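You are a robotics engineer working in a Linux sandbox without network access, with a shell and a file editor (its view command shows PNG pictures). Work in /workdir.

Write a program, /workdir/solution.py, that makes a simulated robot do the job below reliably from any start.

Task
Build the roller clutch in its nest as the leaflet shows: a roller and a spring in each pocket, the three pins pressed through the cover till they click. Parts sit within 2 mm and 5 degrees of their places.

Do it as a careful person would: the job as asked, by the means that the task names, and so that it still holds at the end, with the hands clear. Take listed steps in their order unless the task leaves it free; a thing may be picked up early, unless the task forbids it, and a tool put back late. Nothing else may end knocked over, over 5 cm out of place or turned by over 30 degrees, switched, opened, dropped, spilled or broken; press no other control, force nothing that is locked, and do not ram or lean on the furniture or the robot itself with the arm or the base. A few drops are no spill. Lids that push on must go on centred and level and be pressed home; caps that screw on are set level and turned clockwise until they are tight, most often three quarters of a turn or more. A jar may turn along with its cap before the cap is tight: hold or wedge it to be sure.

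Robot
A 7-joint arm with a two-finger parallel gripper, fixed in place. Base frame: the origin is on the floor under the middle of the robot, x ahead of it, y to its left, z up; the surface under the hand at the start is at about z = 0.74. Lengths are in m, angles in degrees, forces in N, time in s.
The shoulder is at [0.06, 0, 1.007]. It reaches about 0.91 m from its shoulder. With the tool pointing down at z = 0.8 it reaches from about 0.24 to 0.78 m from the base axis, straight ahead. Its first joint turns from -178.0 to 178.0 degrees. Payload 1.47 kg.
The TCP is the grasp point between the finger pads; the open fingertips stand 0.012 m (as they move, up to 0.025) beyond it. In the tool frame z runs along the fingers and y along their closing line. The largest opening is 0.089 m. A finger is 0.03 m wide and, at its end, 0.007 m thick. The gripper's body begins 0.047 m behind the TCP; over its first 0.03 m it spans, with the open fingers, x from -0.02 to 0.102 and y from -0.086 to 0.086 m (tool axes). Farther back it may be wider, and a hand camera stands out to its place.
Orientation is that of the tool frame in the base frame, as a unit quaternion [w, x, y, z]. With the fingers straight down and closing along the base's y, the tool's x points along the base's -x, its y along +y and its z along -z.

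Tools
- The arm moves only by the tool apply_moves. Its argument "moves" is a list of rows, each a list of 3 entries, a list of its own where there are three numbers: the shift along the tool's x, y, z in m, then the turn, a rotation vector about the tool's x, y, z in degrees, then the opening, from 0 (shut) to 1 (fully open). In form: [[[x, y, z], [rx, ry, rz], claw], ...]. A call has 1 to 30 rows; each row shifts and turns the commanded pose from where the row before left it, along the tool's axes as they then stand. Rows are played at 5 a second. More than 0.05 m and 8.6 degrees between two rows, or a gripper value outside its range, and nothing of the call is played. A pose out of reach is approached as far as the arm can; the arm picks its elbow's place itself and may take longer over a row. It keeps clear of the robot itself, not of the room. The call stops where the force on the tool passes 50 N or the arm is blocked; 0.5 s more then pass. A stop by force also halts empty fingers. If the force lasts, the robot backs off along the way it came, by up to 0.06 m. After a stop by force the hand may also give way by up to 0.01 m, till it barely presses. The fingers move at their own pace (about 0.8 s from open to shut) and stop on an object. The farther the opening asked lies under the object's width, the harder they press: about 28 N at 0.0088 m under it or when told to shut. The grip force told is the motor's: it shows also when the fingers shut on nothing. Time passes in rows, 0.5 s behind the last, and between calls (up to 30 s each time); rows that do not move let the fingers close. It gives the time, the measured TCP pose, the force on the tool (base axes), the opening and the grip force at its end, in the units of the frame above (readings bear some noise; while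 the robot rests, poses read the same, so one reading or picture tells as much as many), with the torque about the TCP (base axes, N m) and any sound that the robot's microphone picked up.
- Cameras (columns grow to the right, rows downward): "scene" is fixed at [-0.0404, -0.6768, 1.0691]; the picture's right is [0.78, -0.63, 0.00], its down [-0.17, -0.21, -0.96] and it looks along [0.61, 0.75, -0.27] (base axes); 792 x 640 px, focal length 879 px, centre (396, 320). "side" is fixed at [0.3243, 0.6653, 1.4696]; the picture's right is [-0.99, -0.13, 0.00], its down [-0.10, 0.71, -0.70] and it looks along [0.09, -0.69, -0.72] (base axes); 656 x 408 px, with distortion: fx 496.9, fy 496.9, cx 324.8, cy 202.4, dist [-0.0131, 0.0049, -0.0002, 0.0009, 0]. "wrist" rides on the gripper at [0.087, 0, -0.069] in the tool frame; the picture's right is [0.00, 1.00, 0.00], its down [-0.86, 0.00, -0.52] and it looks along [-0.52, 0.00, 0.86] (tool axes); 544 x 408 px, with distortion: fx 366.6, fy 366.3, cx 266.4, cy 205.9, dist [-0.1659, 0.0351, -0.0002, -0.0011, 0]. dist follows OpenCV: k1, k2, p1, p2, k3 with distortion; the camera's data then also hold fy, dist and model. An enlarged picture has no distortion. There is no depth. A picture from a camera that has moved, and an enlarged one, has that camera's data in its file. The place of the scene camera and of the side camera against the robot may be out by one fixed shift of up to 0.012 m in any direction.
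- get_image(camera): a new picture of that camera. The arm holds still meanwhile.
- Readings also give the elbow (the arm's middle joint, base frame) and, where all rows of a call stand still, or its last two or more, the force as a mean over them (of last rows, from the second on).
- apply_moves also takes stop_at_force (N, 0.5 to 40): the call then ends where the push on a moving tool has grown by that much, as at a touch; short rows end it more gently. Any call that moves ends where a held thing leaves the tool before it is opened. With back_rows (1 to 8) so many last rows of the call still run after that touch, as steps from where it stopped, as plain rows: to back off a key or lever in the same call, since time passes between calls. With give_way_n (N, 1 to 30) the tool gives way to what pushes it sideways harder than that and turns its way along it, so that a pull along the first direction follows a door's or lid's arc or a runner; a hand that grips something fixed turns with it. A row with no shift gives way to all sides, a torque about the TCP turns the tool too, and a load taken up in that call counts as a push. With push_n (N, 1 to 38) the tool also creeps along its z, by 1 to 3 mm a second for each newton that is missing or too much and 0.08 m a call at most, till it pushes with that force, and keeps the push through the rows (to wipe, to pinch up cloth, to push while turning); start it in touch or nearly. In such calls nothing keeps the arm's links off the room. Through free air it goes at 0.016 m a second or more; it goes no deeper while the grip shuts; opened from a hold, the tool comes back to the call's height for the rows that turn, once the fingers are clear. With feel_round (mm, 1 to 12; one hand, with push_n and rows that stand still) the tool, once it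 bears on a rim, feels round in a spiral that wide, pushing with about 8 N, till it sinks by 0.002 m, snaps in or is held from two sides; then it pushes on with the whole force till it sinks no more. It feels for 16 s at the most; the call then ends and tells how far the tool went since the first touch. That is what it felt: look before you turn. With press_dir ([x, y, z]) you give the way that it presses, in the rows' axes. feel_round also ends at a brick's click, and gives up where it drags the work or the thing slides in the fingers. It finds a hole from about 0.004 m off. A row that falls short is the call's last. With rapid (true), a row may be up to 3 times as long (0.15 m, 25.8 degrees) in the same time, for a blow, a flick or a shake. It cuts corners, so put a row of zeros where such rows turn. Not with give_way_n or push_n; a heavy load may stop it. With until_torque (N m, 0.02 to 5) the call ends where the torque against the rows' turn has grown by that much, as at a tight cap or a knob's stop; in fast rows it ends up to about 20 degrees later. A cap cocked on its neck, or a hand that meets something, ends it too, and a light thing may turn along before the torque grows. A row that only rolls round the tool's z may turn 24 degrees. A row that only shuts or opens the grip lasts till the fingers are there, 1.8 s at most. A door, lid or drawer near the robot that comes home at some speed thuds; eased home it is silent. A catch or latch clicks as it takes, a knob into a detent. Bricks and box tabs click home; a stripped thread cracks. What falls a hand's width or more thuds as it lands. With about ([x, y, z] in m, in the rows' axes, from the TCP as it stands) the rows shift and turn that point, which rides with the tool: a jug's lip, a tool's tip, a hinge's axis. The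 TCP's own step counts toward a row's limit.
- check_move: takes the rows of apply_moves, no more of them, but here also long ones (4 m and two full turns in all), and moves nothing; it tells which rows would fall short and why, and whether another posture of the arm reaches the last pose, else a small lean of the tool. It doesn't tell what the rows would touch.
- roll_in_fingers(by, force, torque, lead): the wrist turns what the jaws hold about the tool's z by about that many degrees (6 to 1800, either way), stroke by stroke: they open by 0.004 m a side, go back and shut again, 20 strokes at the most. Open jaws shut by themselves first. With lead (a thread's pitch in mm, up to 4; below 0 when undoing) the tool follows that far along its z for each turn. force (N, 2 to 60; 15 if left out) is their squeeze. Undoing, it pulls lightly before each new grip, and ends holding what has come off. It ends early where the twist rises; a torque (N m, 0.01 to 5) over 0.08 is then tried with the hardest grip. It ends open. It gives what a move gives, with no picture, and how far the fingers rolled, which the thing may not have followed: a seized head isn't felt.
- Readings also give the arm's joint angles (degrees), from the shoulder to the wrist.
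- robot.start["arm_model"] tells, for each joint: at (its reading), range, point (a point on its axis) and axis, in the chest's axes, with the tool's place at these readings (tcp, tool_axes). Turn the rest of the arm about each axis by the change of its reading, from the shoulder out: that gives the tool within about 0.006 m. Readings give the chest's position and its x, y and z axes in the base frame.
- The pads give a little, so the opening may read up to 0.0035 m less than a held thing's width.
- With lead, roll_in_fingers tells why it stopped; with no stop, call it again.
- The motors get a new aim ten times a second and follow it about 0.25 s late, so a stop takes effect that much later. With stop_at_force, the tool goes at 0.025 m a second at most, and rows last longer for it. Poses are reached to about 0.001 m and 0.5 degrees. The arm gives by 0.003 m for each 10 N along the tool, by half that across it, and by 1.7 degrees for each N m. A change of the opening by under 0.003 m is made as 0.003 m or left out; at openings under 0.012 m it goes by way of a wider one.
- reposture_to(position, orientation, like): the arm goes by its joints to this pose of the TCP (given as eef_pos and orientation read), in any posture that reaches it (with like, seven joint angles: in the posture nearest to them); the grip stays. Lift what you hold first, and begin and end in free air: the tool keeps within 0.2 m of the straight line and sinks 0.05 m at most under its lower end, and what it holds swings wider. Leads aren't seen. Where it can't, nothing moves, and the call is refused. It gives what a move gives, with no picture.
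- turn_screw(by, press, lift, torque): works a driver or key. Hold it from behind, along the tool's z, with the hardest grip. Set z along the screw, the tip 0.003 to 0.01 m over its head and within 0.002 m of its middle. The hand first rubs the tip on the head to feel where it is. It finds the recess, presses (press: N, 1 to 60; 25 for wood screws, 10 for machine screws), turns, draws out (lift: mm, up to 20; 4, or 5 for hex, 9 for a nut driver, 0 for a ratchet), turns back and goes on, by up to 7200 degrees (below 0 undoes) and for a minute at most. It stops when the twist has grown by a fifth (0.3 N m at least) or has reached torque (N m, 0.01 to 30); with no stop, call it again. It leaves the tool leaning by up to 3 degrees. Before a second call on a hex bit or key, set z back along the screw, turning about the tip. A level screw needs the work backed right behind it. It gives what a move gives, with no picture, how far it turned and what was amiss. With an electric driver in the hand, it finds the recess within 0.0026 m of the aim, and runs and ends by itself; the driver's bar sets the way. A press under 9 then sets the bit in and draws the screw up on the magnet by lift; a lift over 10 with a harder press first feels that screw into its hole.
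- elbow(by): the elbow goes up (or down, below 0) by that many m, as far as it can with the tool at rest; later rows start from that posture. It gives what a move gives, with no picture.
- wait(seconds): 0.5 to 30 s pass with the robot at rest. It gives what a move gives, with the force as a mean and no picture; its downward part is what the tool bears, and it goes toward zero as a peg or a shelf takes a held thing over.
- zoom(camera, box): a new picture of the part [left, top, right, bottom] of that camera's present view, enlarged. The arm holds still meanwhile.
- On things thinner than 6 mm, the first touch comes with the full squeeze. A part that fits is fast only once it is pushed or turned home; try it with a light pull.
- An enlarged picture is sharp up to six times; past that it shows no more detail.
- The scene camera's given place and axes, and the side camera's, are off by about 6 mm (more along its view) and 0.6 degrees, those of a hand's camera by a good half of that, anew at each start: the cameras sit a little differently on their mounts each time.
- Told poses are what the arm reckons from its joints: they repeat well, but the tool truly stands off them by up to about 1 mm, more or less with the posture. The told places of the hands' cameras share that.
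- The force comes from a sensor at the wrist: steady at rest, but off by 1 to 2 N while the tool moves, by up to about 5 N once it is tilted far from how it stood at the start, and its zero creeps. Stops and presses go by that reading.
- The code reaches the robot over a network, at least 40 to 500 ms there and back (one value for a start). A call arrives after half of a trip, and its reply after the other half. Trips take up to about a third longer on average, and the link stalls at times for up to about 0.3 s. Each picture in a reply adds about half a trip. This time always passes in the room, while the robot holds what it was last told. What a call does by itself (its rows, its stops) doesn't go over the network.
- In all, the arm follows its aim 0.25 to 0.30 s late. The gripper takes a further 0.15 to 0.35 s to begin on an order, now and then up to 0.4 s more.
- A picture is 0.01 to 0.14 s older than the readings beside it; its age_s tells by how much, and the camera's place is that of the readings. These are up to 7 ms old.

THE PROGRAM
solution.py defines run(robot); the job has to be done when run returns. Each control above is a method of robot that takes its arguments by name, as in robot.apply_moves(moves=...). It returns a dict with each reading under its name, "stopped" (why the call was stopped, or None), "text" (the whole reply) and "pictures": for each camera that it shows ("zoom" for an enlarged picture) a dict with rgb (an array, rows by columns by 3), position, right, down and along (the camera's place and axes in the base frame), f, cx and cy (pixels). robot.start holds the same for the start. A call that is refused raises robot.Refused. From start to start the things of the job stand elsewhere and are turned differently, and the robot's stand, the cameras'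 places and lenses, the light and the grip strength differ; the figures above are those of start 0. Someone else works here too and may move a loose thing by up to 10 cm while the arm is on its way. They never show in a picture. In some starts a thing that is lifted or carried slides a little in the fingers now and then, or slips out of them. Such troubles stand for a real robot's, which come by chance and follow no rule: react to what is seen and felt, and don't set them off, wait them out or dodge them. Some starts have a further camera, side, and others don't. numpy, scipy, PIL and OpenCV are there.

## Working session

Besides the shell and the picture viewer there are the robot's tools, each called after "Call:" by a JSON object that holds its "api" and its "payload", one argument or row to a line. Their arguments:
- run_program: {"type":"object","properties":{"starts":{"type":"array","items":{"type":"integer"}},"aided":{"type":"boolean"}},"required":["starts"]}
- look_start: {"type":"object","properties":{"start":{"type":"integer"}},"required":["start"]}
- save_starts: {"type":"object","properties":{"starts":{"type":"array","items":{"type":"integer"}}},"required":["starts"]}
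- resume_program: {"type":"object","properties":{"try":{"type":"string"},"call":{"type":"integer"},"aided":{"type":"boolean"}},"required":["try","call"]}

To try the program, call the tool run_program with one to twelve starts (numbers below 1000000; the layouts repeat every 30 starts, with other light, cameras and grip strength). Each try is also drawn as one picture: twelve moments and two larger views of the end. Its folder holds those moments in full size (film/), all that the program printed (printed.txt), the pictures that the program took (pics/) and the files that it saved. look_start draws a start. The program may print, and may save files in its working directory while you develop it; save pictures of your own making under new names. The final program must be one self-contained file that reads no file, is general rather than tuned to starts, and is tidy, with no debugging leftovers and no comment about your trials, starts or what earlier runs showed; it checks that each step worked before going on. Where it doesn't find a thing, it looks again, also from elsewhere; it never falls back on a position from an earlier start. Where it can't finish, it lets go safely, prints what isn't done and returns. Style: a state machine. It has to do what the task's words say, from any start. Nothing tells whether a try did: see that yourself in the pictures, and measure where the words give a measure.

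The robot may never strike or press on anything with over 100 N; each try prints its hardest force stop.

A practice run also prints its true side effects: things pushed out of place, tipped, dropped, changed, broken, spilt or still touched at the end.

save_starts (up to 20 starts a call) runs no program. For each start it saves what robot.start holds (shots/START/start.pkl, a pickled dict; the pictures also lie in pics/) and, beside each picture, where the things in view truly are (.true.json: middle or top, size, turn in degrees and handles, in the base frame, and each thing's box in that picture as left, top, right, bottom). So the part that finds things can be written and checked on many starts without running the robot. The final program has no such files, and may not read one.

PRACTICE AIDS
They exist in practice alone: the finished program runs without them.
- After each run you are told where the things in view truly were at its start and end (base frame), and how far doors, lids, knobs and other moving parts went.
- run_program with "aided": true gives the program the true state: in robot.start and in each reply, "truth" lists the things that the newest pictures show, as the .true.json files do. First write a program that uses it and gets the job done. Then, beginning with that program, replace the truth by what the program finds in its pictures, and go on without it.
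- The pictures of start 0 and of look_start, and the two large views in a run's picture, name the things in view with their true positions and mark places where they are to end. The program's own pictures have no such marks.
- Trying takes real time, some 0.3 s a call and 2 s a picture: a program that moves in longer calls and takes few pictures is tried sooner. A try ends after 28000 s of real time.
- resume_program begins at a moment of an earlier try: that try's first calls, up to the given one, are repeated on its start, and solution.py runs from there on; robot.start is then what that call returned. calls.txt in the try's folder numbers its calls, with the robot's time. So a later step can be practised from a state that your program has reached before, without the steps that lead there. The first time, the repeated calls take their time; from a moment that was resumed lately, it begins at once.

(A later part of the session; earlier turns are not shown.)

```bash
cd /workdir && ls && wc -l src/*.py && cat src/a_head.py src/f_map.py
```

```text
__pycache__
build.sh
dev
mont.py
pics
runs
shots
solution.py
src
src_v1
src_v2
src_v3
start0
summ.py
summ2.py
   95 src/a_head.py
  108 src/b_shapes.py
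  163 src/c_vision.py
  192 src/d_arm.py
  166 src/e_find.py
  186 src/f_map.py
  199 src/g_plan.py
  534 src/h_job.py
 1643 total
"""Builds the roller clutch in its nest: ring, race, six rollers, six springs, cover, three pins.

Everything is found with the wrist camera, by laying edge models of the parts over its pictures.
Lengths are in mm and angles in degrees; z is counted from the bench top.
"""
from copy import copy
from dataclasses import dataclass
from functools import lru_cache
from itertools import product

import cv2
import numpy as np
from scipy import ndimage
from scipy.optimize import least_squares
from scipy.spatial.transform import Rotation

ROUGH_BENCH = np.array([0.0, 0.0, 740.0])
SHOULDER = np.array([60.0, 0.0, 267.0])
UP = np.array([0.0, 0.0, 1.0])


# ---------------------------------------------------------------- geometry

def vec(*values):
    return np.array(values, float)


def turn(x=0.0, y=0.0, z=0.0):
    """Rotation matrix of a rotation vector."""
    return cv2.Rodrigues(np.radians(vec(x, y, z)))[0]


def wrap(angle, period=360.0):
    return (angle + period / 2) % period - period / 2


def heading(v):
    return np.degrees(np.arctan2(v[1], v[0]))


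def toward(angle):
    return vec(np.cos(np.radians(angle)), np.sin(np.radians(angle)), 0)


def apart(a, b):
    """Distance in the plane of the bench."""
    return np.hypot(a[0] - b[0], a[1] - b[1])


class Pose:
    """A rigid placement; `a @ b` chains two of them and `a(points)` maps points."""

    def __init__(self, p=(0, 0, 0), axes=np.eye(3)):
        self.p, self.axes = np.array(p, float), axes

    def __call__(self, points):
        return np.asarray(points, float) @ self.axes.T + self.p

    def __matmul__(self, other):
        return Pose(self(other.p), self.axes @ other.axes)

    def inverse(self):
        return Pose(-self.p @ self.axes, self.axes.T)

    def shifted(self, by):
        return Pose(self.p + by, self.axes)

    @property
    def yaw(self):
        return heading(self.axes[:, 0])

    @property
    def tilt(self):
        return np.degrees(np.arccos(np.clip(self.axes[2, 2], -1, 1)))


def tool_pose(p, yaw, pitch=0.0, roll=0.0):
    """Fingers down, camera side toward `yaw`; a positive pitch swings the fingertips that way."""
    return Pose(p, turn(z=yaw) @ turn(y=-pitch) @ turn(x=180 + roll))


def tool_angles(pose):
    """Yaw, pitch and roll as `tool_pose` takes them."""
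    axes = pose.axes
    return pose.yaw, np.degrees(np.arcsin(axes[2, 0])), np.degrees(np.arctan2(-axes[2, 1], -axes[2, 2]))


def bearing(p):
    return heading(p - SHOULDER)


def around_shoulder(radius, angle, z):
    return vec(SHOULDER[0], SHOULDER[1], z) + radius * toward(angle)


def find_large(views, kind, where, bench_hue=None):
    """The best match for the housing, ring, race or cover among the places that `where` allows."""
    rims = {"housing": [(50, HOUSING_TOP)], "ring": [(23.7, 8), (17.3, 8)],
            "race": [(20.5, 34), (17.4, 34), (23.7, 20)], "cover": [(50, 6), (28, 17), (21.7, 17)]}[kind]
    if kind == "housing":
        searches = [(0, PLATE_TOP, 3)]
    else:
        searches = [(0, 0, 4.5), (16, 0, 12), (PLATE_TOP, PLATE_TOP, 6)]
    best = Part(kind, Pose())
    for raised, level, reach in searches:
        for spot in round_spots(views, [(radius, z + raised) for radius, z in rims], where):
            close = seeing(views, spot + SHAPES[kind].middle, 1 if kind == "housing" else 3)
            part = identify(close, [kind], spot, level, reach, bench_hue) if close and best.score < 0.47 else None
            best = part if part and part.score > best.score else best
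    return best


def reconcile(views, poses):
    """The camera's error on its mount, and the housing's pose, that reconcile these sightings of it."""
    marks = circle(45, HOUSING_TOP, count=6)[:, :3]
    seen = [view.camera.inverse()(pose(marks)) for view, pose in zip(views, poses)]

    def unpack(x):
        return Pose(x[:3], turn(*x[3:6])), Pose(poses[0].p + x[6:9], turn(z=poses[0].yaw + x[9]))

    def misfit(x):
        error, housing = unpack(x)
        gaps = [x[:3] * 0.1, x[3:6] * 0.7]
        for view, q in zip(views, seen):
            model = (view.told @ error).inverse()(housing(marks))
            gaps.append((model[:, :2] / model[:, 2:] * q[:, 2:] - q[:, :2]).ravel())
        return np.concatenate(gaps)

    return unpack(least_squares(misfit, np.zeros(10), loss="soft_l1", f_scale=0.3).x)


# ---------------------------------------------------------------- the map of the bench

def disc(radius):
    size = 2 * int(radius / CELL) + 1
    return cv2.getStructuringElement(cv2.MORPH_ELLIPSE, (size, size))


def grown(mask, by):
    return cv2.dilate(mask.astype(np.uint8), disc(by)) > 0


def shrunk(mask, by):
    return ~grown(~mask, by)


def blocks(mask, side):
    """Those pieces of a mask that squares of this side fit into."""
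    size = 2 * int(side / CELL / 2) + 1
    return cv2.morphologyEx(mask.astype(np.uint8), cv2.MORPH_OPEN, np.ones((size, size), np.uint8)) > 0


class Bench:
    """Where the bench top is bare, and how high the fixed things on it stand."""
    LEAFLET_SLOPE, CONVEYOR_HEIGHT, BEARING_HEIGHT, POST_CIRCLE, POST_HEIGHT = 1.75, 60.0, 30.0, 64.0, 26.0

    def __init__(self, housing, views):
        self.housing = housing
        self.hue = np.median(np.vstack([view.hue[::8, ::8].reshape(-1, 2) for view in views]), axis=0)
        self.zone = (np.abs(GRID[..., 1] - housing.p[1]) < 530) & (from_point(SHOULDER) < 850) & (GRID[..., 0] > 265)
        self.bare, self.wood, self.blue, self.brass, self.yellow = (np.zeros(CELLS, bool) for _ in range(5))
        self.heights = np.zeros(CELLS)

    def learn(self, views):
        """Sorts what the pictures show by hue: bare bench, the trays, the nest's posts and the conveyor's end plate."""
        for view in views:
            def laid_flat(mask, z):
                pixels = view.project(GRID + z * UP)
                return view.shows(pixels) & view.lookup(mask, pixels)

            greenness, blueness = cv2.split(cv2.blur(view.hue - self.hue, (5, 5)))
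            even = (view.slope < max(0.03, 2.5 * view.faint)) & (view.rgb.max(2) < 254)
            bare = even & (np.abs(greenness) < 0.017) & (np.abs(blueness) < 0.04)
            self.bare |= laid_flat(cv2.morphologyEx(bare.astype(np.uint8), cv2.MORPH_OPEN, np.ones((7, 7), np.uint8)) > 0, 0)
            self.wood |= laid_flat((blueness < -0.25) & (blueness > -0.8), PLATE_TOP)
            self.blue |= laid_flat(blueness > 0.4, PLATE_TOP)
            self.brass |= laid_flat(blueness < -0.6, self.POST_HEIGHT)
            yellow = ndimage.binary_dilation((greenness > 0.22) & (blueness < -0.7), iterations=3)
            self.yellow |= laid_flat(yellow, 3) & laid_flat(yellow, self.CONVEYOR_HEIGHT - 10)

    def settle(self, parts):
        """Works out the heights, leaving out these large loose parts."""
        for part in parts:
            if part.upright and part.level < 5:
                self.bare |= from_point(part.pose.p) < part.shape.radius + 3
        end_plate = ndimage.binary_opening(self.yellow & (GRID[..., 1] > self.housing.p[1]), np.ones((30, 1)))
        conveyor = np.maximum.accumulate(end_plate, axis=1)
        labels = ndimage.label(shrunk(self.bare & ~conveyor, 2))[0]
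        bare = grown(labels == np.bincount(labels[labels > 0]).argmax(), 10) & self.bare
        before_plate = np.roll(conveyor, -4, axis=1) & ~conveyor
        taken = blocks(~bare & ~before_plate | conveyor, 30)
        trays = grown(shrunk(grown(self.wood, 8), 20), 22)
        bearings = grown(shrunk(grown(self.blue, 24), 44), 30)
        radius = from_point(self.housing.p)
        unknown = blocks(taken & ~trays & ~bearings & (radius > 102), 24)
        behind = unknown & (GRID[..., 0] > self.housing.p[0] + 100)
        depth = np.cumsum(behind, axis=0)
        depth -= np.maximum.accumulate(np.where(behind, 0, depth), axis=0)
        self.heights = np.select(
            [radius < 51, grown(self.brass, 2) & (radius < self.POST_CIRCLE), conveyor, behind, unknown, taken & bearings, taken],
            [HOUSING_TOP, self.POST_HEIGHT, self.CONVEYOR_HEIGHT, np.minimum(13 + self.LEAFLET_SLOPE * CELL * depth, 240),
             self.CONVEYOR_HEIGHT, self.BEARING_HEIGHT, PLATE_TOP])

    def with_parts(self, parts):
        heights = self.heights.astype(np.float32)
        for part in parts:
            corners = part.corners
            footprint = np.zeros(CELLS, np.uint8)
            cv2.fillConvexPoly(footprint, cv2.convexHull(np.int32(np.c_[cell_of(corners)[::-1]])), 1)
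            heights = np.maximum(heights, footprint * np.float32(corners[:, 2].max()))
        return heights


def find_on_housing(views, kind, bench, built):
    """The best match for a part of that kind that has come down on the clutch instead of in its seat."""
    def seated(part):
        return any(other.kind == kind and apart(part.middle, other.middle) < 10
                   and part.middle[2] < other.corners[:, 2].max() + 3.3 for other in built)

    levels = {"pin": (50, 42), "cover": (58, 49), "race": (44, 35)}.get(kind, (44, 37))
    if kind in SMALL:
        spots = [bench.housing.p + 36 * toward(angle) for angle in range(0, 360, 30)]
    else:
        spots = [bench.housing.p + (x, y, 0) for x in (-22, 0, 22) for y in (-22, 0, 22)]
    found = [identify(views, [kind], spot, level, 11, bench.hue) for spot, level in product(spots, levels)]
    found = [part for part in found if part and part.level > min(levels) - 5 and not seated(part)]
    return max(found, key=lambda part: part.score, default=Part(kind, Pose()))


def find_large_parts(views, bench, kinds, doubted):
    """The parts of these kinds that lie about, away from the places in `doubted`."""
    found = []
    for kind in kinds:
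        where = grown(shrunk(bench.bare | bench.wood, 8), SHAPES[kind].radius + 22) & bench.zone
        for place, gap in [(bench.housing.p, 55)] + [(p, 15) for p in doubted] + [(part.middle, 30) for part in found]:
            where &= from_point(place) > gap
        found += [part for part in [find_large(views, kind, where, bench.hue)] if part.score > 0.31]
    return found


def small_part_at(views, bench, spot):
    """The roller, spring or pin near a spot; things close to a fixture are believed less, as its edges mislead."""
    close = seeing(views, spot + 12 * UP, 3, margin=3)
    if not close:
        return None
    around = np.array([colour_at(close, spot + (x, y, 12), bench.hue) for x, y in product((-10, -5, 0, 5, 10), repeat=2)])
    kinds = ["roller"] + ["spring"] * int(around[:, 0].max() > 0.35) + ["pin"] * int(around[:, 1].min() < -0.5)
    ground = bench.heights[cell_of(spot + circle(11, 0)[:, :3])]
    found = [identify(close, kinds, spot, level, 12, bench.hue) for level in (0, PLATE_TOP) if level in ground]
    found = [part for part in found if part and part.score > 0.2 and bench.heights[cell_of(part.middle)] <= PLATE_TOP]
    for part in found:
        body = part.pose(np.array(list(product((-4, 0, 4), (-4, 0, 4), (1, 6, 12, 18)))))
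        part.score *= min(np.mean([view.lookup(view.hidden, view.project(body)) == 0 for view in close]) + 0.1, 1)
        cramped = bench.heights[cell_of(part.middle + circle(13, 0)[:, :3])].max() > 0
        if part.kind != "spring":
            part.score += 0.08 - cramped * (0.08 + 0.1 * (not part.upright) + 0.1 * (bench.heights[cell_of(part.middle)] > 0))
    return max(found, key=lambda part: part.score, default=None)


def find_small_parts(views, bench, larger):
    """All rollers, springs and pins that lie about; a second round finds those that stand close to another."""
    where = bench.zone & grown(bench.heights <= PLATE_TOP, 6)
    for part in larger + [Part("housing", bench.housing)]:
        where &= from_point(part.middle) > part.shape.radius - 2
        for view in views:
            view.hide(part.pose(part.shape.hull * (1.03, 1.03, 1)))
    distinct = []
    for _ in range(2):
        found = [small_part_at(views, bench, spot) for spot in small_spots(views, where)]
        near = np.zeros(CELLS, bool)
        for part in sorted(filter(None, found), key=lambda part: -part.score):
            if all(apart(part.middle, other.middle) > 10.5 for other in distinct):
                distinct.append(part)
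                if part.score > 0.3:
                    near |= from_point(part.middle) < 34
                    for view in views:
                        view.hide(part.middle + 1.25 * (part.corners - part.middle))
        where &= near
    return distinct
```

```bash
cd /workdir && cat src/g_plan.py src/d_arm.py
```

```text
# ---------------------------------------------------------------- choosing grasps

@dataclass
class Hold:
    """How a kind of part is held for fitting it."""
    width: float      # between the pads
    band: tuple       # the heights on the part that the pads can bear on
    tips: tuple       # heights of the fingertips above the part's foot, the best first
    offset: float     # of the part from the middle of the pads, to keep them off the race or the hub
    entered: float    # its foot is in the seat once it is below this height
    pressing: tuple   # opening of the fingers and their greatest force for pressing it home


HOLDS = {
    "ring": Hold(48.0, (0, 8), (2.5,), 0, 43.0, (14, 12)),
    "race": Hold(42.0, (20, 33), (22.5,), 0, 28.0, (30, 15)),
    "cover": Hold(56.6, (6, 17), (8.0,), 0, 47.0, (42, 18)),
    "roller": Hold(12.0, (0, 19), (13.2, 14.7), 7.5, 39.5, (0, 10)),
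    "spring": Hold(8.7, (0, 19), (13.2, 14.7), 7.5, 39.5, (0, 8)),
    "pin": Hold(12.0, (16, 25), (18.0,), 5, 42.3, (0, 36)),
}
STEEPEST, SHALLOWEST = 63.0, -27.0


@dataclass(eq=False)
class Grasp:
    """`purpose` is "fit" (into the clutch), "shift" (to a free spot) or "erect" (stand it up on one)."""
    purpose: str
    p: np.ndarray
    yaw: float
    pitch: float
    width: float
    cost: float
    opening: float = 0.0

    @property
    def tool(self):
        return tool_pose(self.p, self.yaw, self.pitch)


@lru_cache(maxsize=64)
def hand_points(width):
    """Points all over the hand, close together at the fingertips."""
    clouds = []
    for index, (low, high) in enumerate(hand_boxes(width)):
        spacing = (3, 3.5, 8) if index < 4 else (9, 12, 30)
        ticks = [np.linspace(a, b, int((b - a) / step) + 2) for a, b, step in zip(low, high, spacing)]
        clouds.append(np.array(list(product(*ticks))))
    return np.vstack(clouds)


def grasp_points(width):
    """Points on the hand and in the gap between its fingertips, where nothing but the part may be."""
    gap = product(np.linspace(-15, 15, 9), np.linspace(-width / 2, width / 2, int(width / 4) + 1), [fingertip(width)])
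    return np.vstack([hand_points(width), list(gap)])


class Obstacles:
    """The map's heights with the loose parts on it, for telling how much room a pose leaves."""
    MARGINS = ((8, 0.0), (4, 0.4), (2, 1.0), (0, 2.5))

    def __init__(self, bench, parts):
        heights = bench.with_parts(parts)
        self.heights = {margin: cv2.dilate(heights, disc(margin)) for margin in (0, 2, 4, 8, 20)}

    def depth(self, points, margin):
        """How deep each point is in the obstacles once they are widened by a margin."""
        return self.heights[margin][cell_of(points)] - points[..., 2]

    def crowding(self, points):
        """0 with room all round, up to 2.5 for a near miss, and 6 or more for an overlap."""
        for margin, cost in self.MARGINS:
            depth = self.depth(points, margin)
            if depth.max() < -0.7:
                return cost
        return 6 + np.minimum(depth[depth > -0.7] + 1, 10).sum() / 20


def fitting_grasps(part, side):
    """Upright grasps; `side` tells whether the part is to sit on the camera's side of the pads' middle."""
    hold = HOLDS[part.kind]
    yaws = part.pose.yaw + vec(0, 180) if part.kind == "spring" else np.arange(0, 360, 10.0)
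    for yaw, (rank, tips) in product(yaws, enumerate(hold.tips)):
        p = part.pose.p - side * hold.offset * toward(yaw)
        p[2] = part.level + tips + fingertip(hold.width)
        yield Grasp("fit", p, yaw, 0.0, hold.width, 0.5 * rank)


def pad_grasps(purpose, point, yaw, pitch, width, cost, floor):
    """Grasps with `point` at various places on the pads that keep the fingertips above `floor`."""
    axes, slope = tool_pose(point, yaw, pitch).axes, np.radians(pitch)
    for across, back in product((0, -4, -7, -10, -11.5, -13, 4, 7, 10, 11.5, 13), (2, 3.5, 5, 7)):
        if point[2] - back * np.cos(slope) - 15 * abs(np.sin(slope)) - across * np.sin(slope) > floor:
            bite = min(back, 15 - abs(across), 5)
            p = point - axes @ (across, 0, fingertip(width) - back)
            yield Grasp(purpose, p, yaw, pitch, width, cost + 0.25 * (5 - bite) + 0.01 * abs(across))


def width_along(part, yaw):
    if part.kind == "spring" or abs(part.pose.axes[:, 2] @ toward(yaw + 90)) > 0.7:
        return float(np.ptp(part.corners @ toward(yaw + 90)))
    return HOLDS[part.kind].width


def shifting_grasps(part):
    """Grasps, leaning outward if need be, for taking a part elsewhere just as it stands or lies."""
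    hold, level = HOLDS[part.kind], part.level
    if part.kind not in SMALL and not part.upright and part.pose.tilt < 60:
        return
    if part.upright:
        point, floor = part.middle + (part.shape.height / 2 - 3.5) * UP, level + (hold.band[0] if part.kind != "pin" else 0) + 1.2
        yaws = part.pose.yaw + np.arange(0, 360, 90.0) if part.kind == "spring" else np.arange(0, 360, 15.0)
    else:
        point, floor = part.pose((0, 0, np.mean(hold.band))), level + 1.2
        yaws = heading(part.pose.axes[:, 2]) + np.arange(0, 360, 90.0 if part.pose.tilt > 75 else 180.0)
    for yaw, pitch in product(yaws, (0, 10, 20, 30, 40, 50)):
        if pitch == 0 or abs(wrap(yaw - bearing(point))) < 60:
            backward = part.kind != "roller" and toward(yaw) @ part.pose.axes[:, 2] > 0.5
            yield from pad_grasps("shift", point, yaw, pitch, width_along(part, yaw), 3.2 + 0.02 * pitch + backward, floor)


def erecting_grasps(part):
    """Grasps at the upper end of a part that lies or leans, from which a swing of the wrist stands it up."""
    poses, clear = [part.pose], 0 if part.kind in SMALL else HOLDS[part.kind].band[0] + 0.5
    if part.kind == "roller":
        poses.append(part.pose @ Pose((0, 0, part.shape.height), turn(y=180)))
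    for pose in poses:
        point = pose((0, 0, part.shape.height - {"pin": 4.5, "ring": 2.0}.get(part.kind, 3.0)))
        for yaw, swing in ((heading(pose.axes[:, 2]) + 180, -pose.tilt), (heading(pose.axes[:, 2]), pose.tilt)):
            width = width_along(part, yaw)
            for pitch in (*np.arange(SHALLOWEST, STEEPEST + 1, 9.0), -swing):
                if not (SHALLOWEST - 4 <= pitch + swing <= STEEPEST and SHALLOWEST - 10 <= pitch <= STEEPEST):
                    continue
                cost = 0.5 + 0.01 * max(abs(pitch), abs(pitch + swing))
                for grasp in pad_grasps("erect", point, yaw, pitch, width, cost, part.level + 0.9):
                    tips = grasp.tool([(x, 0, fingertip(width)) for x in (-15, 15)])
                    if pose.inverse()(tips)[:, 2].min() > clear:
                        yield grasp


def best_grasp(part, side, obstacles, shunned, liked_yaw):
    """The cheapest grasp within reach; ones like those in `shunned` have failed before."""
    grasps = [*shifting_grasps(part), *(fitting_grasps(part, side) if part.upright else erecting_grasps(part))]
    for grasp in grasps:
        grasp.cost += abs(wrap(grasp.yaw - bearing(grasp.p))) * (1 + abs(grasp.pitch) / 5) / 300
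        grasp.cost += min(abs(wrap(grasp.yaw - liked_yaw)), 40) / 200
        grasp.cost += 4 * sum(apart(grasp.p, old.p) < 40 and abs(wrap(grasp.yaw - old.yaw)) < 25
                              and grasp.purpose == old.purpose for old in shunned)
    best, least = None, 16.0
    for grasp in sorted(grasps, key=lambda grasp: grasp.cost):
        if grasp.cost >= least:
            break
        if not within_reach(grasp.tool) or not within_reach(grasp.tool.shifted(60 * UP)):
            continue
        for spare, extra in ((10, 0), (5, 0.5)):
            opening = max(round(grasp.width) + spare, 14)
            lift = grasp.tool.axes[:, 2] * (fingertip(grasp.width) - fingertip(opening))
            cost = grasp.cost + extra + obstacles.crowding(grasp.tool(grasp_points(opening)) + lift)
            if cost < least:
                best, least, grasp.opening = grasp, cost, opening
    return best


def ready_for_grasp(part, side, obstacles):
    """Whether a part leaves room for the grasp that fits it or, if it lies, for the one that stands it up."""
    if part.upright:
        grasps = fitting_grasps(part, side)
    elif abs(wrap(heading(part.pose.axes[:, 2]) - bearing(part.middle), 180)) < 9:
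        grasps = sorted(erecting_grasps(part), key=lambda grasp: grasp.cost)[:12]
    else:
        return False
    return any(all(within_reach(tool_pose(grasp.p - 10 * toward(grasp.yaw), grasp.yaw + slack, grasp.pitch)) for slack in (-9, 9))
               and obstacles.crowding(grasp.tool(hand_points(round(grasp.width) + 10)) + UP) == 0 for grasp in grasps)


def free_spot(part, held, pitch, side, bench, obstacles):
    """The tool pose, at that pitch, for setting a held part down where the next grasp has room."""
    room = ndimage.distance_transform_edt(obstacles.heights[0] == 0) * CELL - part.shape.radius
    radius = from_point(SHOULDER)
    usable = (room > 30) & (radius > 340) & (radius < 640) & (np.abs(GRID[..., 1] - bench.housing.p[1]) < 400)
    cost = np.where(usable & (GRID[..., 0] > 300), from_point(part.middle) - 4 * np.minimum(room, 60), np.inf)[::8, ::8]
    spots = GRID[::8, ::8].reshape(-1, 3)[np.argsort(cost, axis=None)[:np.isfinite(cost).sum()]]
    second_best = None
    for spot, twist in product(spots, sorted(range(-120, 121, 15), key=abs)):
        axes = tool_pose(spot, bearing(spot) + twist, pitch).axes @ held.axes
        placed = Part(part.kind, resting(part.kind, axes, spot, 0))
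        tool = placed.pose @ held.inverse()
        if not (within_reach(tool) and within_reach(tool.shifted(90 * UP))):
            continue
        if obstacles.crowding(tool(hand_points(round(HOLDS[part.kind].width) + 16)) + 3 * UP) > 0:
            continue
        second_best = second_best or tool
        if 3 < placed.pose.tilt < 70 or ready_for_grasp(placed, side, obstacles):
            return tool
    if second_best is None:
        raise Mishap("there is no free spot on the bench")
    return second_best


# ---------------------------------------------------------------- the arm and the hand

FULL_OPENING = 89.0
SIDE_STIFFNESS = 5.0     # N for each mm that the tool is held aside from its aim
STILL = [[0, 0, 0], [0, 0, 0]]


class Mishap(Exception):
    """A step did not go as meant; the job looks again and retries."""


def fingertip(width):
    """How far the fingertips stand beyond the TCP at this opening."""
    return np.sqrt(55 ** 2 - (width / 2 - 9) ** 2) - 29.4


def hand_boxes(width):
    """The hand as boxes (low corner, high corner) in the tool frame, the fingers first."""
    half, tip = width / 2, fingertip(width)
    side = [((-15.5, half, tip - 55), (15.5, half + 7, tip)), ((-8.5, half, tip - 55), (8.5, half + 14, tip - 8)),
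            ((-18, 0, -77), (18, half + 42, tip - 55))]
    mirrored = [((a[0], -b[1], a[2]), (b[0], -a[1], b[2])) for a, b in side]
    body = [((-20, -45, -77), (102, 45, -47)), ((-42, -52, -150), (105, 52, -77)), ((-55, -55, -290), (55, 55, -150))]
    return [box for pair in zip(side, mirrored) for box in pair] + body


def within_reach(pose):
    """Whether the arm gets there with its elbow bent and its last joint clear of its stops."""
    yaw, pitch, _ = tool_angles(pose)
    along = pose.axes[:, 2]
    wrist = pose.p - 247 * along - SHOULDER
    outward = wrist - (wrist @ along) * along
    wrist = wrist - 76 * outward / np.linalg.norm(outward)
    return 170 + 0.9 * max(pitch, 0) < np.linalg.norm(wrist) < 632 and abs(wrap(yaw - bearing(pose.p))) < 130 - abs(pitch)


class Arm:
    """Moves the tool to poses in the bench's frame and keeps track of what was commanded."""

    def __init__(self, robot):
        self.robot, self.reply = robot, robot.start
        self.origin = ROUGH_BENCH
        self.clicks = 0
        self.aim = self.pose
        self.twist = -robot.start["joint angles"][6]
        self.opening, self.gripped = FULL_OPENING, 0.0
        self.mount_error = Pose()

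    @property
    def pose(self):
        w, x, y, z = self.reply["orientation"]
        return Pose(1000 * vec(*self.reply["eef_pos"]) - self.origin, Rotation.from_quat([x, y, z, w]).as_matrix())

    @property
    def width(self):
        return 1000 * self.reply["grip_width"]

    @property
    def force(self):
        return vec(*self.reply.get("mean force", self.reply["ft_force"]))

    def resume(self):
        """Takes the pose that the arm stands in as the one to go on from."""
        self.aim, self.twist = self.pose, -self.reply["joint angles"][6]

    def play(self, steps, **options):
        """Plays rows; tells whether all of them ran."""
        claw = float(np.clip(self.opening / FULL_OPENING, 0, 1))
        for first in range(0, len(steps), 30):
            self.reply = self.robot.apply_moves(moves=[[*step, claw] for step in steps[first:first + 30]], **options)
            self.clicks += any(sound in str(self.reply.get("heard")) for sound in ("snap", "click"))
            slipped = self.gripped and (self.width < self.gripped - 4 or "left the tool" in (self.reply["stopped"] or ""))
            if slipped or self.reply["stopped"] or "out of reach" in self.reply["text"]:
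                self.resume()
                if slipped:
                    self.gripped = 0.0
                    raise Mishap("the part slipped out of the fingers")
                return False
        return True

    def way(self, start, goal, stride, swing):
        """Poses along an arc round the shoulder that never take the last joint through its stops."""
        def coordinates(pose):
            yaw, pitch, roll = tool_angles(pose)
            return vec(apart(pose.p, SHOULDER), bearing(pose.p), pose.p[2], wrap(yaw - bearing(pose.p)), pitch, roll)

        first, last = coordinates(start), coordinates(goal)
        if start is self.aim:
            first[3] = self.twist + wrap(first[3] - self.twist)
        way = last - first
        length = np.linalg.norm([way[0], np.radians(way[1]) * max(first[0], last[0]), way[2]])
        count = int(max(length / stride, (np.hypot(way[1] + way[3], way[4]) + abs(way[5])) / swing)) + 1
        return [tool_pose(around_shoulder(radius, angle, z), angle + twist, pitch, roll)
                for radius, angle, z, twist, pitch, roll in np.linspace(first, last, count + 1)[1:]]

    def steps_to(self, goal, stride, swing):
        """The rows to a pose, rounded as the robot rounds them."""
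        steps = []
        for pose in self.way(self.aim, goal, stride, swing):
            change = self.aim.inverse() @ pose
            shift = np.round(change.p, 1)
            spin = np.round(Rotation.from_matrix(change.axes).as_rotvec(degrees=True), 1)
            self.aim = self.aim @ Pose(shift, turn(*spin))
            steps.append([(shift / 1000).tolist(), spin.tolist()])
        self.twist = wrap(goal.yaw - bearing(goal.p))
        return steps

    def move(self, *goals, brisk=False, settle=2):
        """Goes through free air by way of these poses."""
        steps = []
        for goal in goals:
            if np.linalg.norm(goal.p - self.aim.p) > 0.2 or np.abs(goal.axes - self.aim.axes).max() > 0.003:
                steps += self.steps_to(goal, *((80, 20) if brisk else (40, 8))) + [STILL]
        if self.play(steps + [STILL] * (settle - 1), rapid=brisk):
            drift = self.pose.p - self.aim.p
            self.aim = self.aim.shifted(drift - 0.6 * np.clip(drift, -0.8, 0.8))
            return
        if self.reply["stopped"]:
            raise Mishap(f"the move ended early ({self.reply['stopped']})")
        if np.linalg.norm(goals[-1].p - self.aim.p) > 4 or np.abs(goals[-1].axes - self.aim.axes).max() > 0.05:
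            raise Mishap("the arm fell short")

    def feel(self, *goals, force, stride=2.0):
        """Goes gently by way of these poses; tells whether it got there without meeting that force."""
        return self.play([step for goal in goals for step in self.steps_to(goal, stride, 2)] + [STILL], stop_at_force=force)

    def give_way(self, unloaded, down=0.0):
        """One short step that yields to the sideways load and goes so far down."""
        sideways = np.clip((self.force - unloaded) * (1, 1, 0) / SIDE_STIFFNESS, -0.6, 0.6)
        self.play(self.steps_to(self.aim.shifted(sideways - down * UP), 5, 5) + [STILL] * 2)

    def work_down(self, height, unloaded, force):
        """Pushes down to a height with up to that force, letting chamfers guide the tool."""
        while self.pose.p[2] > height and (self.force - unloaded)[2] < force and self.aim.p[2] > height - force:
            self.give_way(unloaded, 1.0 + force / 30)

    def relax(self, unloaded):
        """Sheds a sideways load, which would fling the held part as the fingers open."""
        for _ in range(4):
            if apart(self.force, unloaded) > 1.1:
                self.give_way(unloaded)

    def grip(self, opening):
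        self.opening, self.gripped = opening, 0.0
        self.play([STILL] * 3)

    def rise(self, height):
        if self.aim.p[2] < height - 1:
            self.play(self.steps_to(self.aim.shifted((height - self.aim.p[2]) * UP), 30, 8))

    def raise_elbow(self):
        """Brings the elbow back up where it has drifted sideways, which uses up the last joint's range."""
        elbow = 1000 * vec(*self.reply["elbow"]) - self.origin - SHOULDER
        if abs(elbow @ toward(bearing(self.aim.p) + 90)) > 110:
            self.reply = self.robot.elbow(by=0.3)
            self.resume()

    def unwind(self):
        """Takes the arm to its plain posture, high over the bench, where its joints have wound up."""
        joints = self.reply["joint angles"]
        if max(abs(joints[2]), abs(joints[4])) > 70:
            self.rise(270)
            angle = float(np.clip(bearing(self.aim.p), -30, 30))
            goal = tool_pose(around_shoulder(400, angle, 280), angle)
            x, y, z, w = Rotation.from_matrix(goal.axes).as_quat().tolist()
            self.reply = self.robot.reposture_to(position=((goal.p + self.origin) / 1000).tolist(), orientation=[w, x, y, z],
                                                 like=[angle, -25, 0, 135, 0, 70, 0])
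            self.resume()
        self.raise_elbow()

    def zoom(self, box):
        reply = self.robot.zoom(camera="wrist", box=[int(round(edge)) for edge in box])
        view = View(reply["pictures"]["zoom"], self.mount_error, self.origin)
        for box in hand_boxes(self.width)[:6]:
            view.hide(view.tool(list(product(*zip(*box)))))
        return view

    def look_at(self, point, span):
        """A picture that shows `span` mm to each side of a point."""
        q = (self.pose @ MOUNT @ self.mount_error).inverse()(point)
        slant = q[:2] / q[2]
        pixel = vec(266.4, 205.9) + 366.6 * slant * (1 - 0.166 * slant @ slant)
        half = np.clip(366.6 * span / q[2], 34, 204) * vec(4 / 3, 1)
        centre = np.clip(pixel, half, vec(544, 408) - half)
        return self.zoom([*(centre - half), *(centre + half)])


def camera_over(point, yaw, pitch):
    """The tool pose that puts the camera at that point."""
    return tool_pose(point, yaw, pitch) @ Pose(-MOUNT.p)
```

```bash
cd /workdir && cat src/h_job.py | head -290
```

```text
# ---------------------------------------------------------------- the job

@dataclass(eq=False)
class Seat:
    """A place in the clutch, in the housing's frame."""
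    kind: str
    pose: Pose
    rim: float              # the height from which the part is lowered into it
    outward: float = 0.0    # the heading away from the housing's axis
    filled: bool = False    # the part has been seen in it
    felt: bool = False      # the part has been felt to go all the way down
    along: float = 0.0      # how far a roller stands from its place, toward the spring's

    @property
    def done(self):
        return self.filled and self.felt


def leaflet_seats():
    """The seats in the order of the leaflet's steps."""
    seats = [Seat("ring", Pose((0, 0, RING_SEAT)), HOUSING_TOP), Seat("race", Pose((0, 0, POCKET_FLOOR)), HOUSING_TOP)]
    for kind, place in (("roller", (30.4, 0.0, POCKET_FLOOR)), ("spring", (30.7, SPRING_PLACE, POCKET_FLOOR))):
        seats += [Seat(kind, Pose(axes=turn(z=angle)) @ Pose(place), HOUSING_TOP, angle) for angle in range(0, 360, 60)]
    seats.append(Seat("cover", Pose((0, 0, HOUSING_TOP), turn(z=FIRST_HOLE)), POCKET_FLOOR + SHAPES["race"].height))
    for angle in FIRST_HOLE + vec(0, 120, 240):
        foot = PIN_CIRCLE * toward(angle) + (HOUSING_TOP + COVER_PLATE - 16) * UP
        seats.append(Seat("pin", Pose(foot), HOUSING_TOP + COVER_PLATE, angle))
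    return seats


class Job:
    """A state machine: each state is a method that returns the next one, or None at the end."""
    MOST_MISHAPS, MOST_SEARCHES, MOST_APPROACHES, LOOKING_OPENING = 12, 6, 60, 26

    def __init__(self, robot):
        self.arm = Arm(robot)
        self.seats = leaflet_seats()
        self.housing = self.bench = None
        self.parts, self.shunned = [], []
        self.seat, self.part, self.grasp, self.held = self.seats[0], None, None, None
        self.mishaps = self.searches = self.approaches = self.surveys = self.seen_high = 0
        self.unsure = False

    def run(self):
        state = self.find_housing
        while state:
            try:
                state = state()
            except (Mishap, self.arm.robot.Refused) as trouble:
                print(f"{state.__name__}: {trouble}")
                self.mishaps += 1
                self.unsure = True
                state = self.recover if self.mishaps <= self.MOST_MISHAPS + 3 else None
        missing = [seat.kind for seat in self.seats if not seat.done]
        print("Not done: " + ", ".join(missing) if missing else "The clutch is built.")

    # -- what stands where

    def seats_of(self, *kinds):
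        return [seat for seat in self.seats if seat.kind in kinds]

    def built(self):
        return [Part(seat.kind, self.housing @ seat.pose) for seat in self.seats if seat.filled]

    def obstacles(self):
        return Obstacles(self.bench, [part for part in self.parts if part is not self.part and part.score > 0.28] + self.built())

    def promise(self, part):
        """How likely a part is there and can be had; failures at its place count against it."""
        return part.score - 0.2 * sum(apart(part.middle, old.p) < 25 for old in self.shunned)

    def fitting_turn(self):
        """The tool's yaw at the seat that twists the wrist least, and the side of the pads for the part."""
        straight = bearing(self.housing.p)
        if self.seat.kind in SMALL:
            outward = self.housing.yaw + self.seat.outward
            return (outward, -1) if abs(wrap(outward - straight)) < 80 else (outward + 180, 1)
        if self.seat.kind == "cover" and self.held:
            error = (self.housing @ self.seat.pose).yaw - (tool_pose(UP, straight) @ self.held).yaw
            return straight + wrap(error, 120), 0
        return straight, 0

    def righting_pitch(self):
        """The tool's pitch at which the held part stands upright."""
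        axis = self.held.axes[:, 2]
        return wrap(np.degrees(np.arctan2(axis[0], -axis[2])), 180 if self.part.kind in ("roller", "ring") else 360)

    def tool_at(self, foot):
        """The tool pose that has the held part upright over its seat with its foot at that height."""
        tool = tool_pose((0, 0, 0), self.fitting_turn()[0], self.righting_pitch())
        return tool.shifted((*self.housing(self.seat.pose.p)[:2], foot) - (tool @ self.held).p)

    # -- getting about

    def hand_cloud(self):
        """Points on the hand and on what it holds, in the tool frame."""
        points = hand_points(round(max(self.arm.width, self.arm.opening)))
        return np.vstack([points, self.held(self.part.shape.hull)]) if self.held else points

    def above(self, pose, gap, margin, obstacles):
        """That pose, raised as far as needed to keep the hand and its load `gap` above all that is within `margin`."""
        return pose.shifted(max(obstacles.depth(pose(self.hand_cloud()), margin).max() + gap, 0) * UP)

    def travel(self, *goals):
        """Goes up, across by way of these poses and down to the last, clear of everything on the map."""
        arm, obstacles, cloud = self.arm, self.obstacles(), self.hand_cloud()
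        stops = [arm.aim, *goals]
        way = [arm.aim] + [pose for start, goal in zip(stops, goals) for pose in arm.way(start, goal, 25, 10)]
        height = max(pose.p[2] + max(obstacles.depth(pose(cloud), 20).max() + 14, 50 - pose(cloud)[:, 2].min()) for pose in way)
        arm.move(*[pose.shifted(max(height - pose.p[2], 0) * UP) for pose in stops], goals[-1], brisk=not self.held)

    def way_round(self, goal):
        """Poses that bring a small part round the housing to its seat, never over the bore or other pockets."""
        start, centre = self.arm.aim, self.housing.p * (1, 1, 0)
        outward = heading(self.housing(self.seat.pose.p) - centre)
        sweep = wrap(heading(start.p - centre) - outward)
        angles = [outward + np.sign(sweep) * angle for angle in (125, 75, 25) if angle < abs(sweep) - 10]
        first, last = (wrap(pose.yaw - bearing(pose.p)) for pose in (start, goal))
        poses = []
        for angle, twist in zip(angles, np.linspace(first, last, len(angles) + 1)[1:]):
            place = centre + 85 * toward(angle) + goal.p[2] * UP
            poses.append(tool_pose(place, bearing(place) + twist))
        return poses

    def let_go(self, lift):
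        self.arm.grip(max(self.arm.width + 7, 16))
        self.held = None
        self.arm.move(self.arm.aim.shifted(lift * UP), settle=1)

    # -- looking

    def sweep(self, radius, pitch, angles):
        """Pictures of strips of the bench from high up."""
        views = []
        for angle in angles:
            self.arm.move(camera_over(around_shoulder(radius, angle, 340), angle, pitch), brisk=True)
            views += [self.arm.zoom([left, 0, left + 290, 218]) for left in (0, 254)]
        return views

    def look_down(self, twist, pitch, height):
        """A picture of the whole housing from above, with the tool so turned."""
        top, yaw = self.housing((0, 0, HOUSING_TOP)), bearing(self.housing.p) + twist
        pose = camera_over(top + height * (UP + np.tan(np.radians(19 - pitch)) * toward(yaw)), yaw, pitch)
        self.arm.opening = self.LOOKING_OPENING
        self.arm.raise_elbow()
        if self.bench:
            self.travel(self.above(pose, 10, 8, self.obstacles()))
        else:
            self.arm.move(pose, brisk=True)
        return self.arm.look_at(top, 58)

    def locate_housing(self, view):
        """Takes the housing's place from a picture that shows it clearly; it has some play in its nest."""
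        view, cover = view.copy(), self.seats_of("cover")[0]
        for part in self.built():
            if part.kind in ("race", "pin"):
                view.hide(part.corners[part.corners[:, 2] > HOUSING_TOP])
        if self.held:
            view.hide((view.tool @ self.held)(self.part.shape.hull * 1.05))
        shape, within = (SHAPES["cover"], cover.pose) if cover.filled else (SHAPES["housing"], Pose())
        pose, score = match(view, shape, self.housing @ within, 3, STANDING)
        if score > 0.3:
            pose = pose @ within.inverse()
            self.housing = Pose(pose.p * (1, 1, 0), turn(z=pose.yaw))

    def look_into(self, seat, view):
        """Notes whether the seat has its part; `view` shows the housing from straight above."""
        place, hue = self.housing @ seat.pose, self.bench.hue
        if seat.kind in ("roller", "spring"):
            view = self.arm.look_at(place((0, 3, 19)), 16)
        if seat.kind == "roller":
            starts = [(0, along, 0) for along in (0, 2.5, 5, 7.5, 10)]
        else:
            starts = [(0, 0, proud) for proud in ((0, 5, 10) if seat.kind == "pin" else (0,))]
        shape = SHAPES.get(seat.kind + " end", SHAPES[seat.kind])
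        play = LEVEL if seat.kind in ("roller", "spring") else STANDING
        pose, score = max((match(view, shape, place @ Pose(start), 1.5, play) for start in starts), key=lambda trial: trial[1])
        error = place.inverse() @ pose
        if seat.kind == "ring":
            seat.filled = score > 0.4 and colour_at([view], pose((20.5, 0, 8)), hue)[0] < -0.5 and error.p[2] < 4
        elif seat.kind == "spring":
            seat.filled = score > 0.3 and colour_at([view], pose((0, 0, 19)), hue)[0] > 0.4 and apart(error.p, (0, 0)) < 2
        elif seat.kind == "roller":
            seat.filled, seat.along = score > 0.45, error.p[1]
        else:
            seat.filled = score > 0.34 and abs(error.yaw) < (1.8 if seat.kind == "cover" else 180)
        seat.felt = seat.felt and seat.filled

    def viewpoints(self, yaw, pitch):
        """Two tool poses for a close look at the chosen part, turned as near to `yaw` as leaves the sight free."""
        middle, small = self.part.middle, self.part.kind in SMALL
        others, everything = self.obstacles(), Obstacles(self.bench, self.parts + self.built())
        inward = np.sign(450 - apart(middle, SHOULDER)) * toward(bearing(middle))
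        choices = []
        for aside in sorted(range(-150, 181, 30), key=abs):
            poses, faults = [], 0
            for slant in np.radians(vec(8, 28) - pitch if small else vec(16, 24) - pitch):
                eye = middle + (135 if small else 165) * (np.cos(slant) * UP + np.sin(slant) * toward(yaw + aside))
                nearer = (self.above(camera_over(eye + way * inward, yaw + aside, pitch), 10, 20, everything)
                          for way in range(0, 80, 5))
                poses.append(next(filter(within_reach, nearer), None))
                if poses[-1]:
                    faults += others.depth(np.linspace(middle + 4 * UP, poses[-1](MOUNT.p), 50), 4).max() > 0
            if all(poses) and not faults:
                return poses
            choices += [poses] * all(poses)
        if not choices:
            raise Mishap(f"the {self.part.kind} is out of reach")
        return choices[0]

    def inspect(self, yaw, pitch):
        """Measures the chosen part in two close pictures, the tool turned as it will be for the grasp."""
        part, views = self.part, []
        for pose in self.viewpoints(yaw, pitch):
            self.travel(pose)
            views.append(self.arm.look_at(part.middle, part.shape.radius + 14))
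        found = identify(views, [part.kind], part.middle, part.level if part.level > 6 else 0, 6, self.bench.hue)
        if not found or found.score < (0.42 if part.kind in SMALL else 0.33):
            return None
        if fit(views[1:], part.shape, found.pose, LEVEL, 0.6)[1] < 0.3:
            return None
        floors = (0, PLATE_TOP, HOUSING_TOP + COVER_PLATE * (part.kind == "pin"))
        self.seen_high = next((found.level - floor for floor in floors if abs(found.level - floor) < 3.5), 0)
        return found.pose.shifted(-self.seen_high * UP)

    def sight_held(self):
        """Looks at the part in the fingers and notes where it has slid or swung; tells whether it was seen."""
        shape, held = self.part.shape, self.held
        view = self.arm.look_at((self.arm.pose @ held)(shape.middle), shape.radius + 12)
        tool = view.tool.shifted(self.seen_high * (self.grasp.tool.axes[2] @ view.tool.axes.T))
        middle = held(shape.middle)
        swung = [Pose(middle, turn(y=angle)) @ held.shifted(-middle) for angle in (0, -8, 8, -16, 16, -28, 28)]
        slid = [slide([view], shape, tool @ pose, 8, 0.8) for pose in swung]
        pose = max(slid, key=lambda trial: trial[1] + 0.03 * (trial is slid[0]))[0]
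        pose, score = fit([view], shape, pose, vec(4, 1, 4, 2, 15, 10), 1.2, tool.axes)
        if score < 0.3:
            return False
        seen, sight = tool.inverse() @ pose, held.p - MOUNT.p
        change = seen @ held.inverse()
        across = np.linalg.norm(np.cross(seen.p - held.p, sight)) / np.linalg.norm(sight)
        if across > 1.7 or np.linalg.norm(seen.p - held.p) > 3.5 or change.tilt > 3.5:
            self.held = seen
        elif self.part.kind == "cover":
            self.held = Pose(held.p, turn(z=change.yaw) @ held.axes)
        return True

    # -- states: getting to know the bench

    def find_housing(self):
        self.arm.opening = self.LOOKING_OPENING
        for radius, angle in product((545, 470, 620), (0, 20, -20)):
            views = self.sweep(radius, 16, [angle]) + [self.arm.zoom([127, 0, 417, 218])]
            found = find_large(views, "housing", GRID[..., 0] < 690)
            if found.score > 0.3 and seeing(views, found.pose((0, 0, HOUSING_TOP)), margin=35):
                self.housing = found.pose
                return self.calibrate
        print("The housing is nowhere to be seen.")
        return self.finish

    def calibrate(self):
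        """Finds how the camera sits on the hand by looking at the housing from all sides."""
        views, poses, shape = [], [], SHAPES["housing"]
        self.arm.mount_error = Pose()
        for twist, pitch, height in ((0, 0, 170), (-110, 0, 170), (-70, 30, 150), (0, 30, 150), (70, 30, 150),
                                     (110, 0, 170), (45, 0, 135), (-45, 0, 135)):
            view = self.look_down(twist, pitch, height)
            slid = [slide([view], shape, self.housing @ Pose(axes=turn(z=angle)).shifted(z * UP), 9)
                    for angle, z in product((-2, 0, 2), (-4, 0, 4))]
            pose = max(slid, key=lambda trial: trial[1])[0]
            pose, score = fit([view], shape, fit([view], shape, pose, STANDING, 2.5)[0], STANDING, 1.0)
            if score > 0.3:
                views.append(view)
                poses.append(pose)
                self.housing = pose
        if len(views) < 5:
            raise Mishap("the housing is not clearly seen")
        self.arm.mount_error, self.housing = reconcile(views, poses)
        return self.gauge

    def gauge(self):
        """Touches the top of the housing, and from then on counts heights from the bench under it."""
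        arm, top = self.arm, self.housing((0, 0, HOUSING_TOP))
        arm.opening = 66
        goal = tool_pose(top + fingertip(arm.opening) * UP, bearing(top))
        arm.move(goal.shifted(40 * UP), goal.shifted(5 * UP))
        arm.feel(goal.shifted(-4.5 * UP), force=3, stride=1.0)
        level = arm.pose.p[2] - fingertip(arm.width) - HOUSING_TOP
        arm.move(goal.shifted(60 * UP), settle=1)
        arm.origin = arm.origin + level * UP
        arm.aim, self.housing.p[2] = arm.aim.shifted(-level * UP), 0
```

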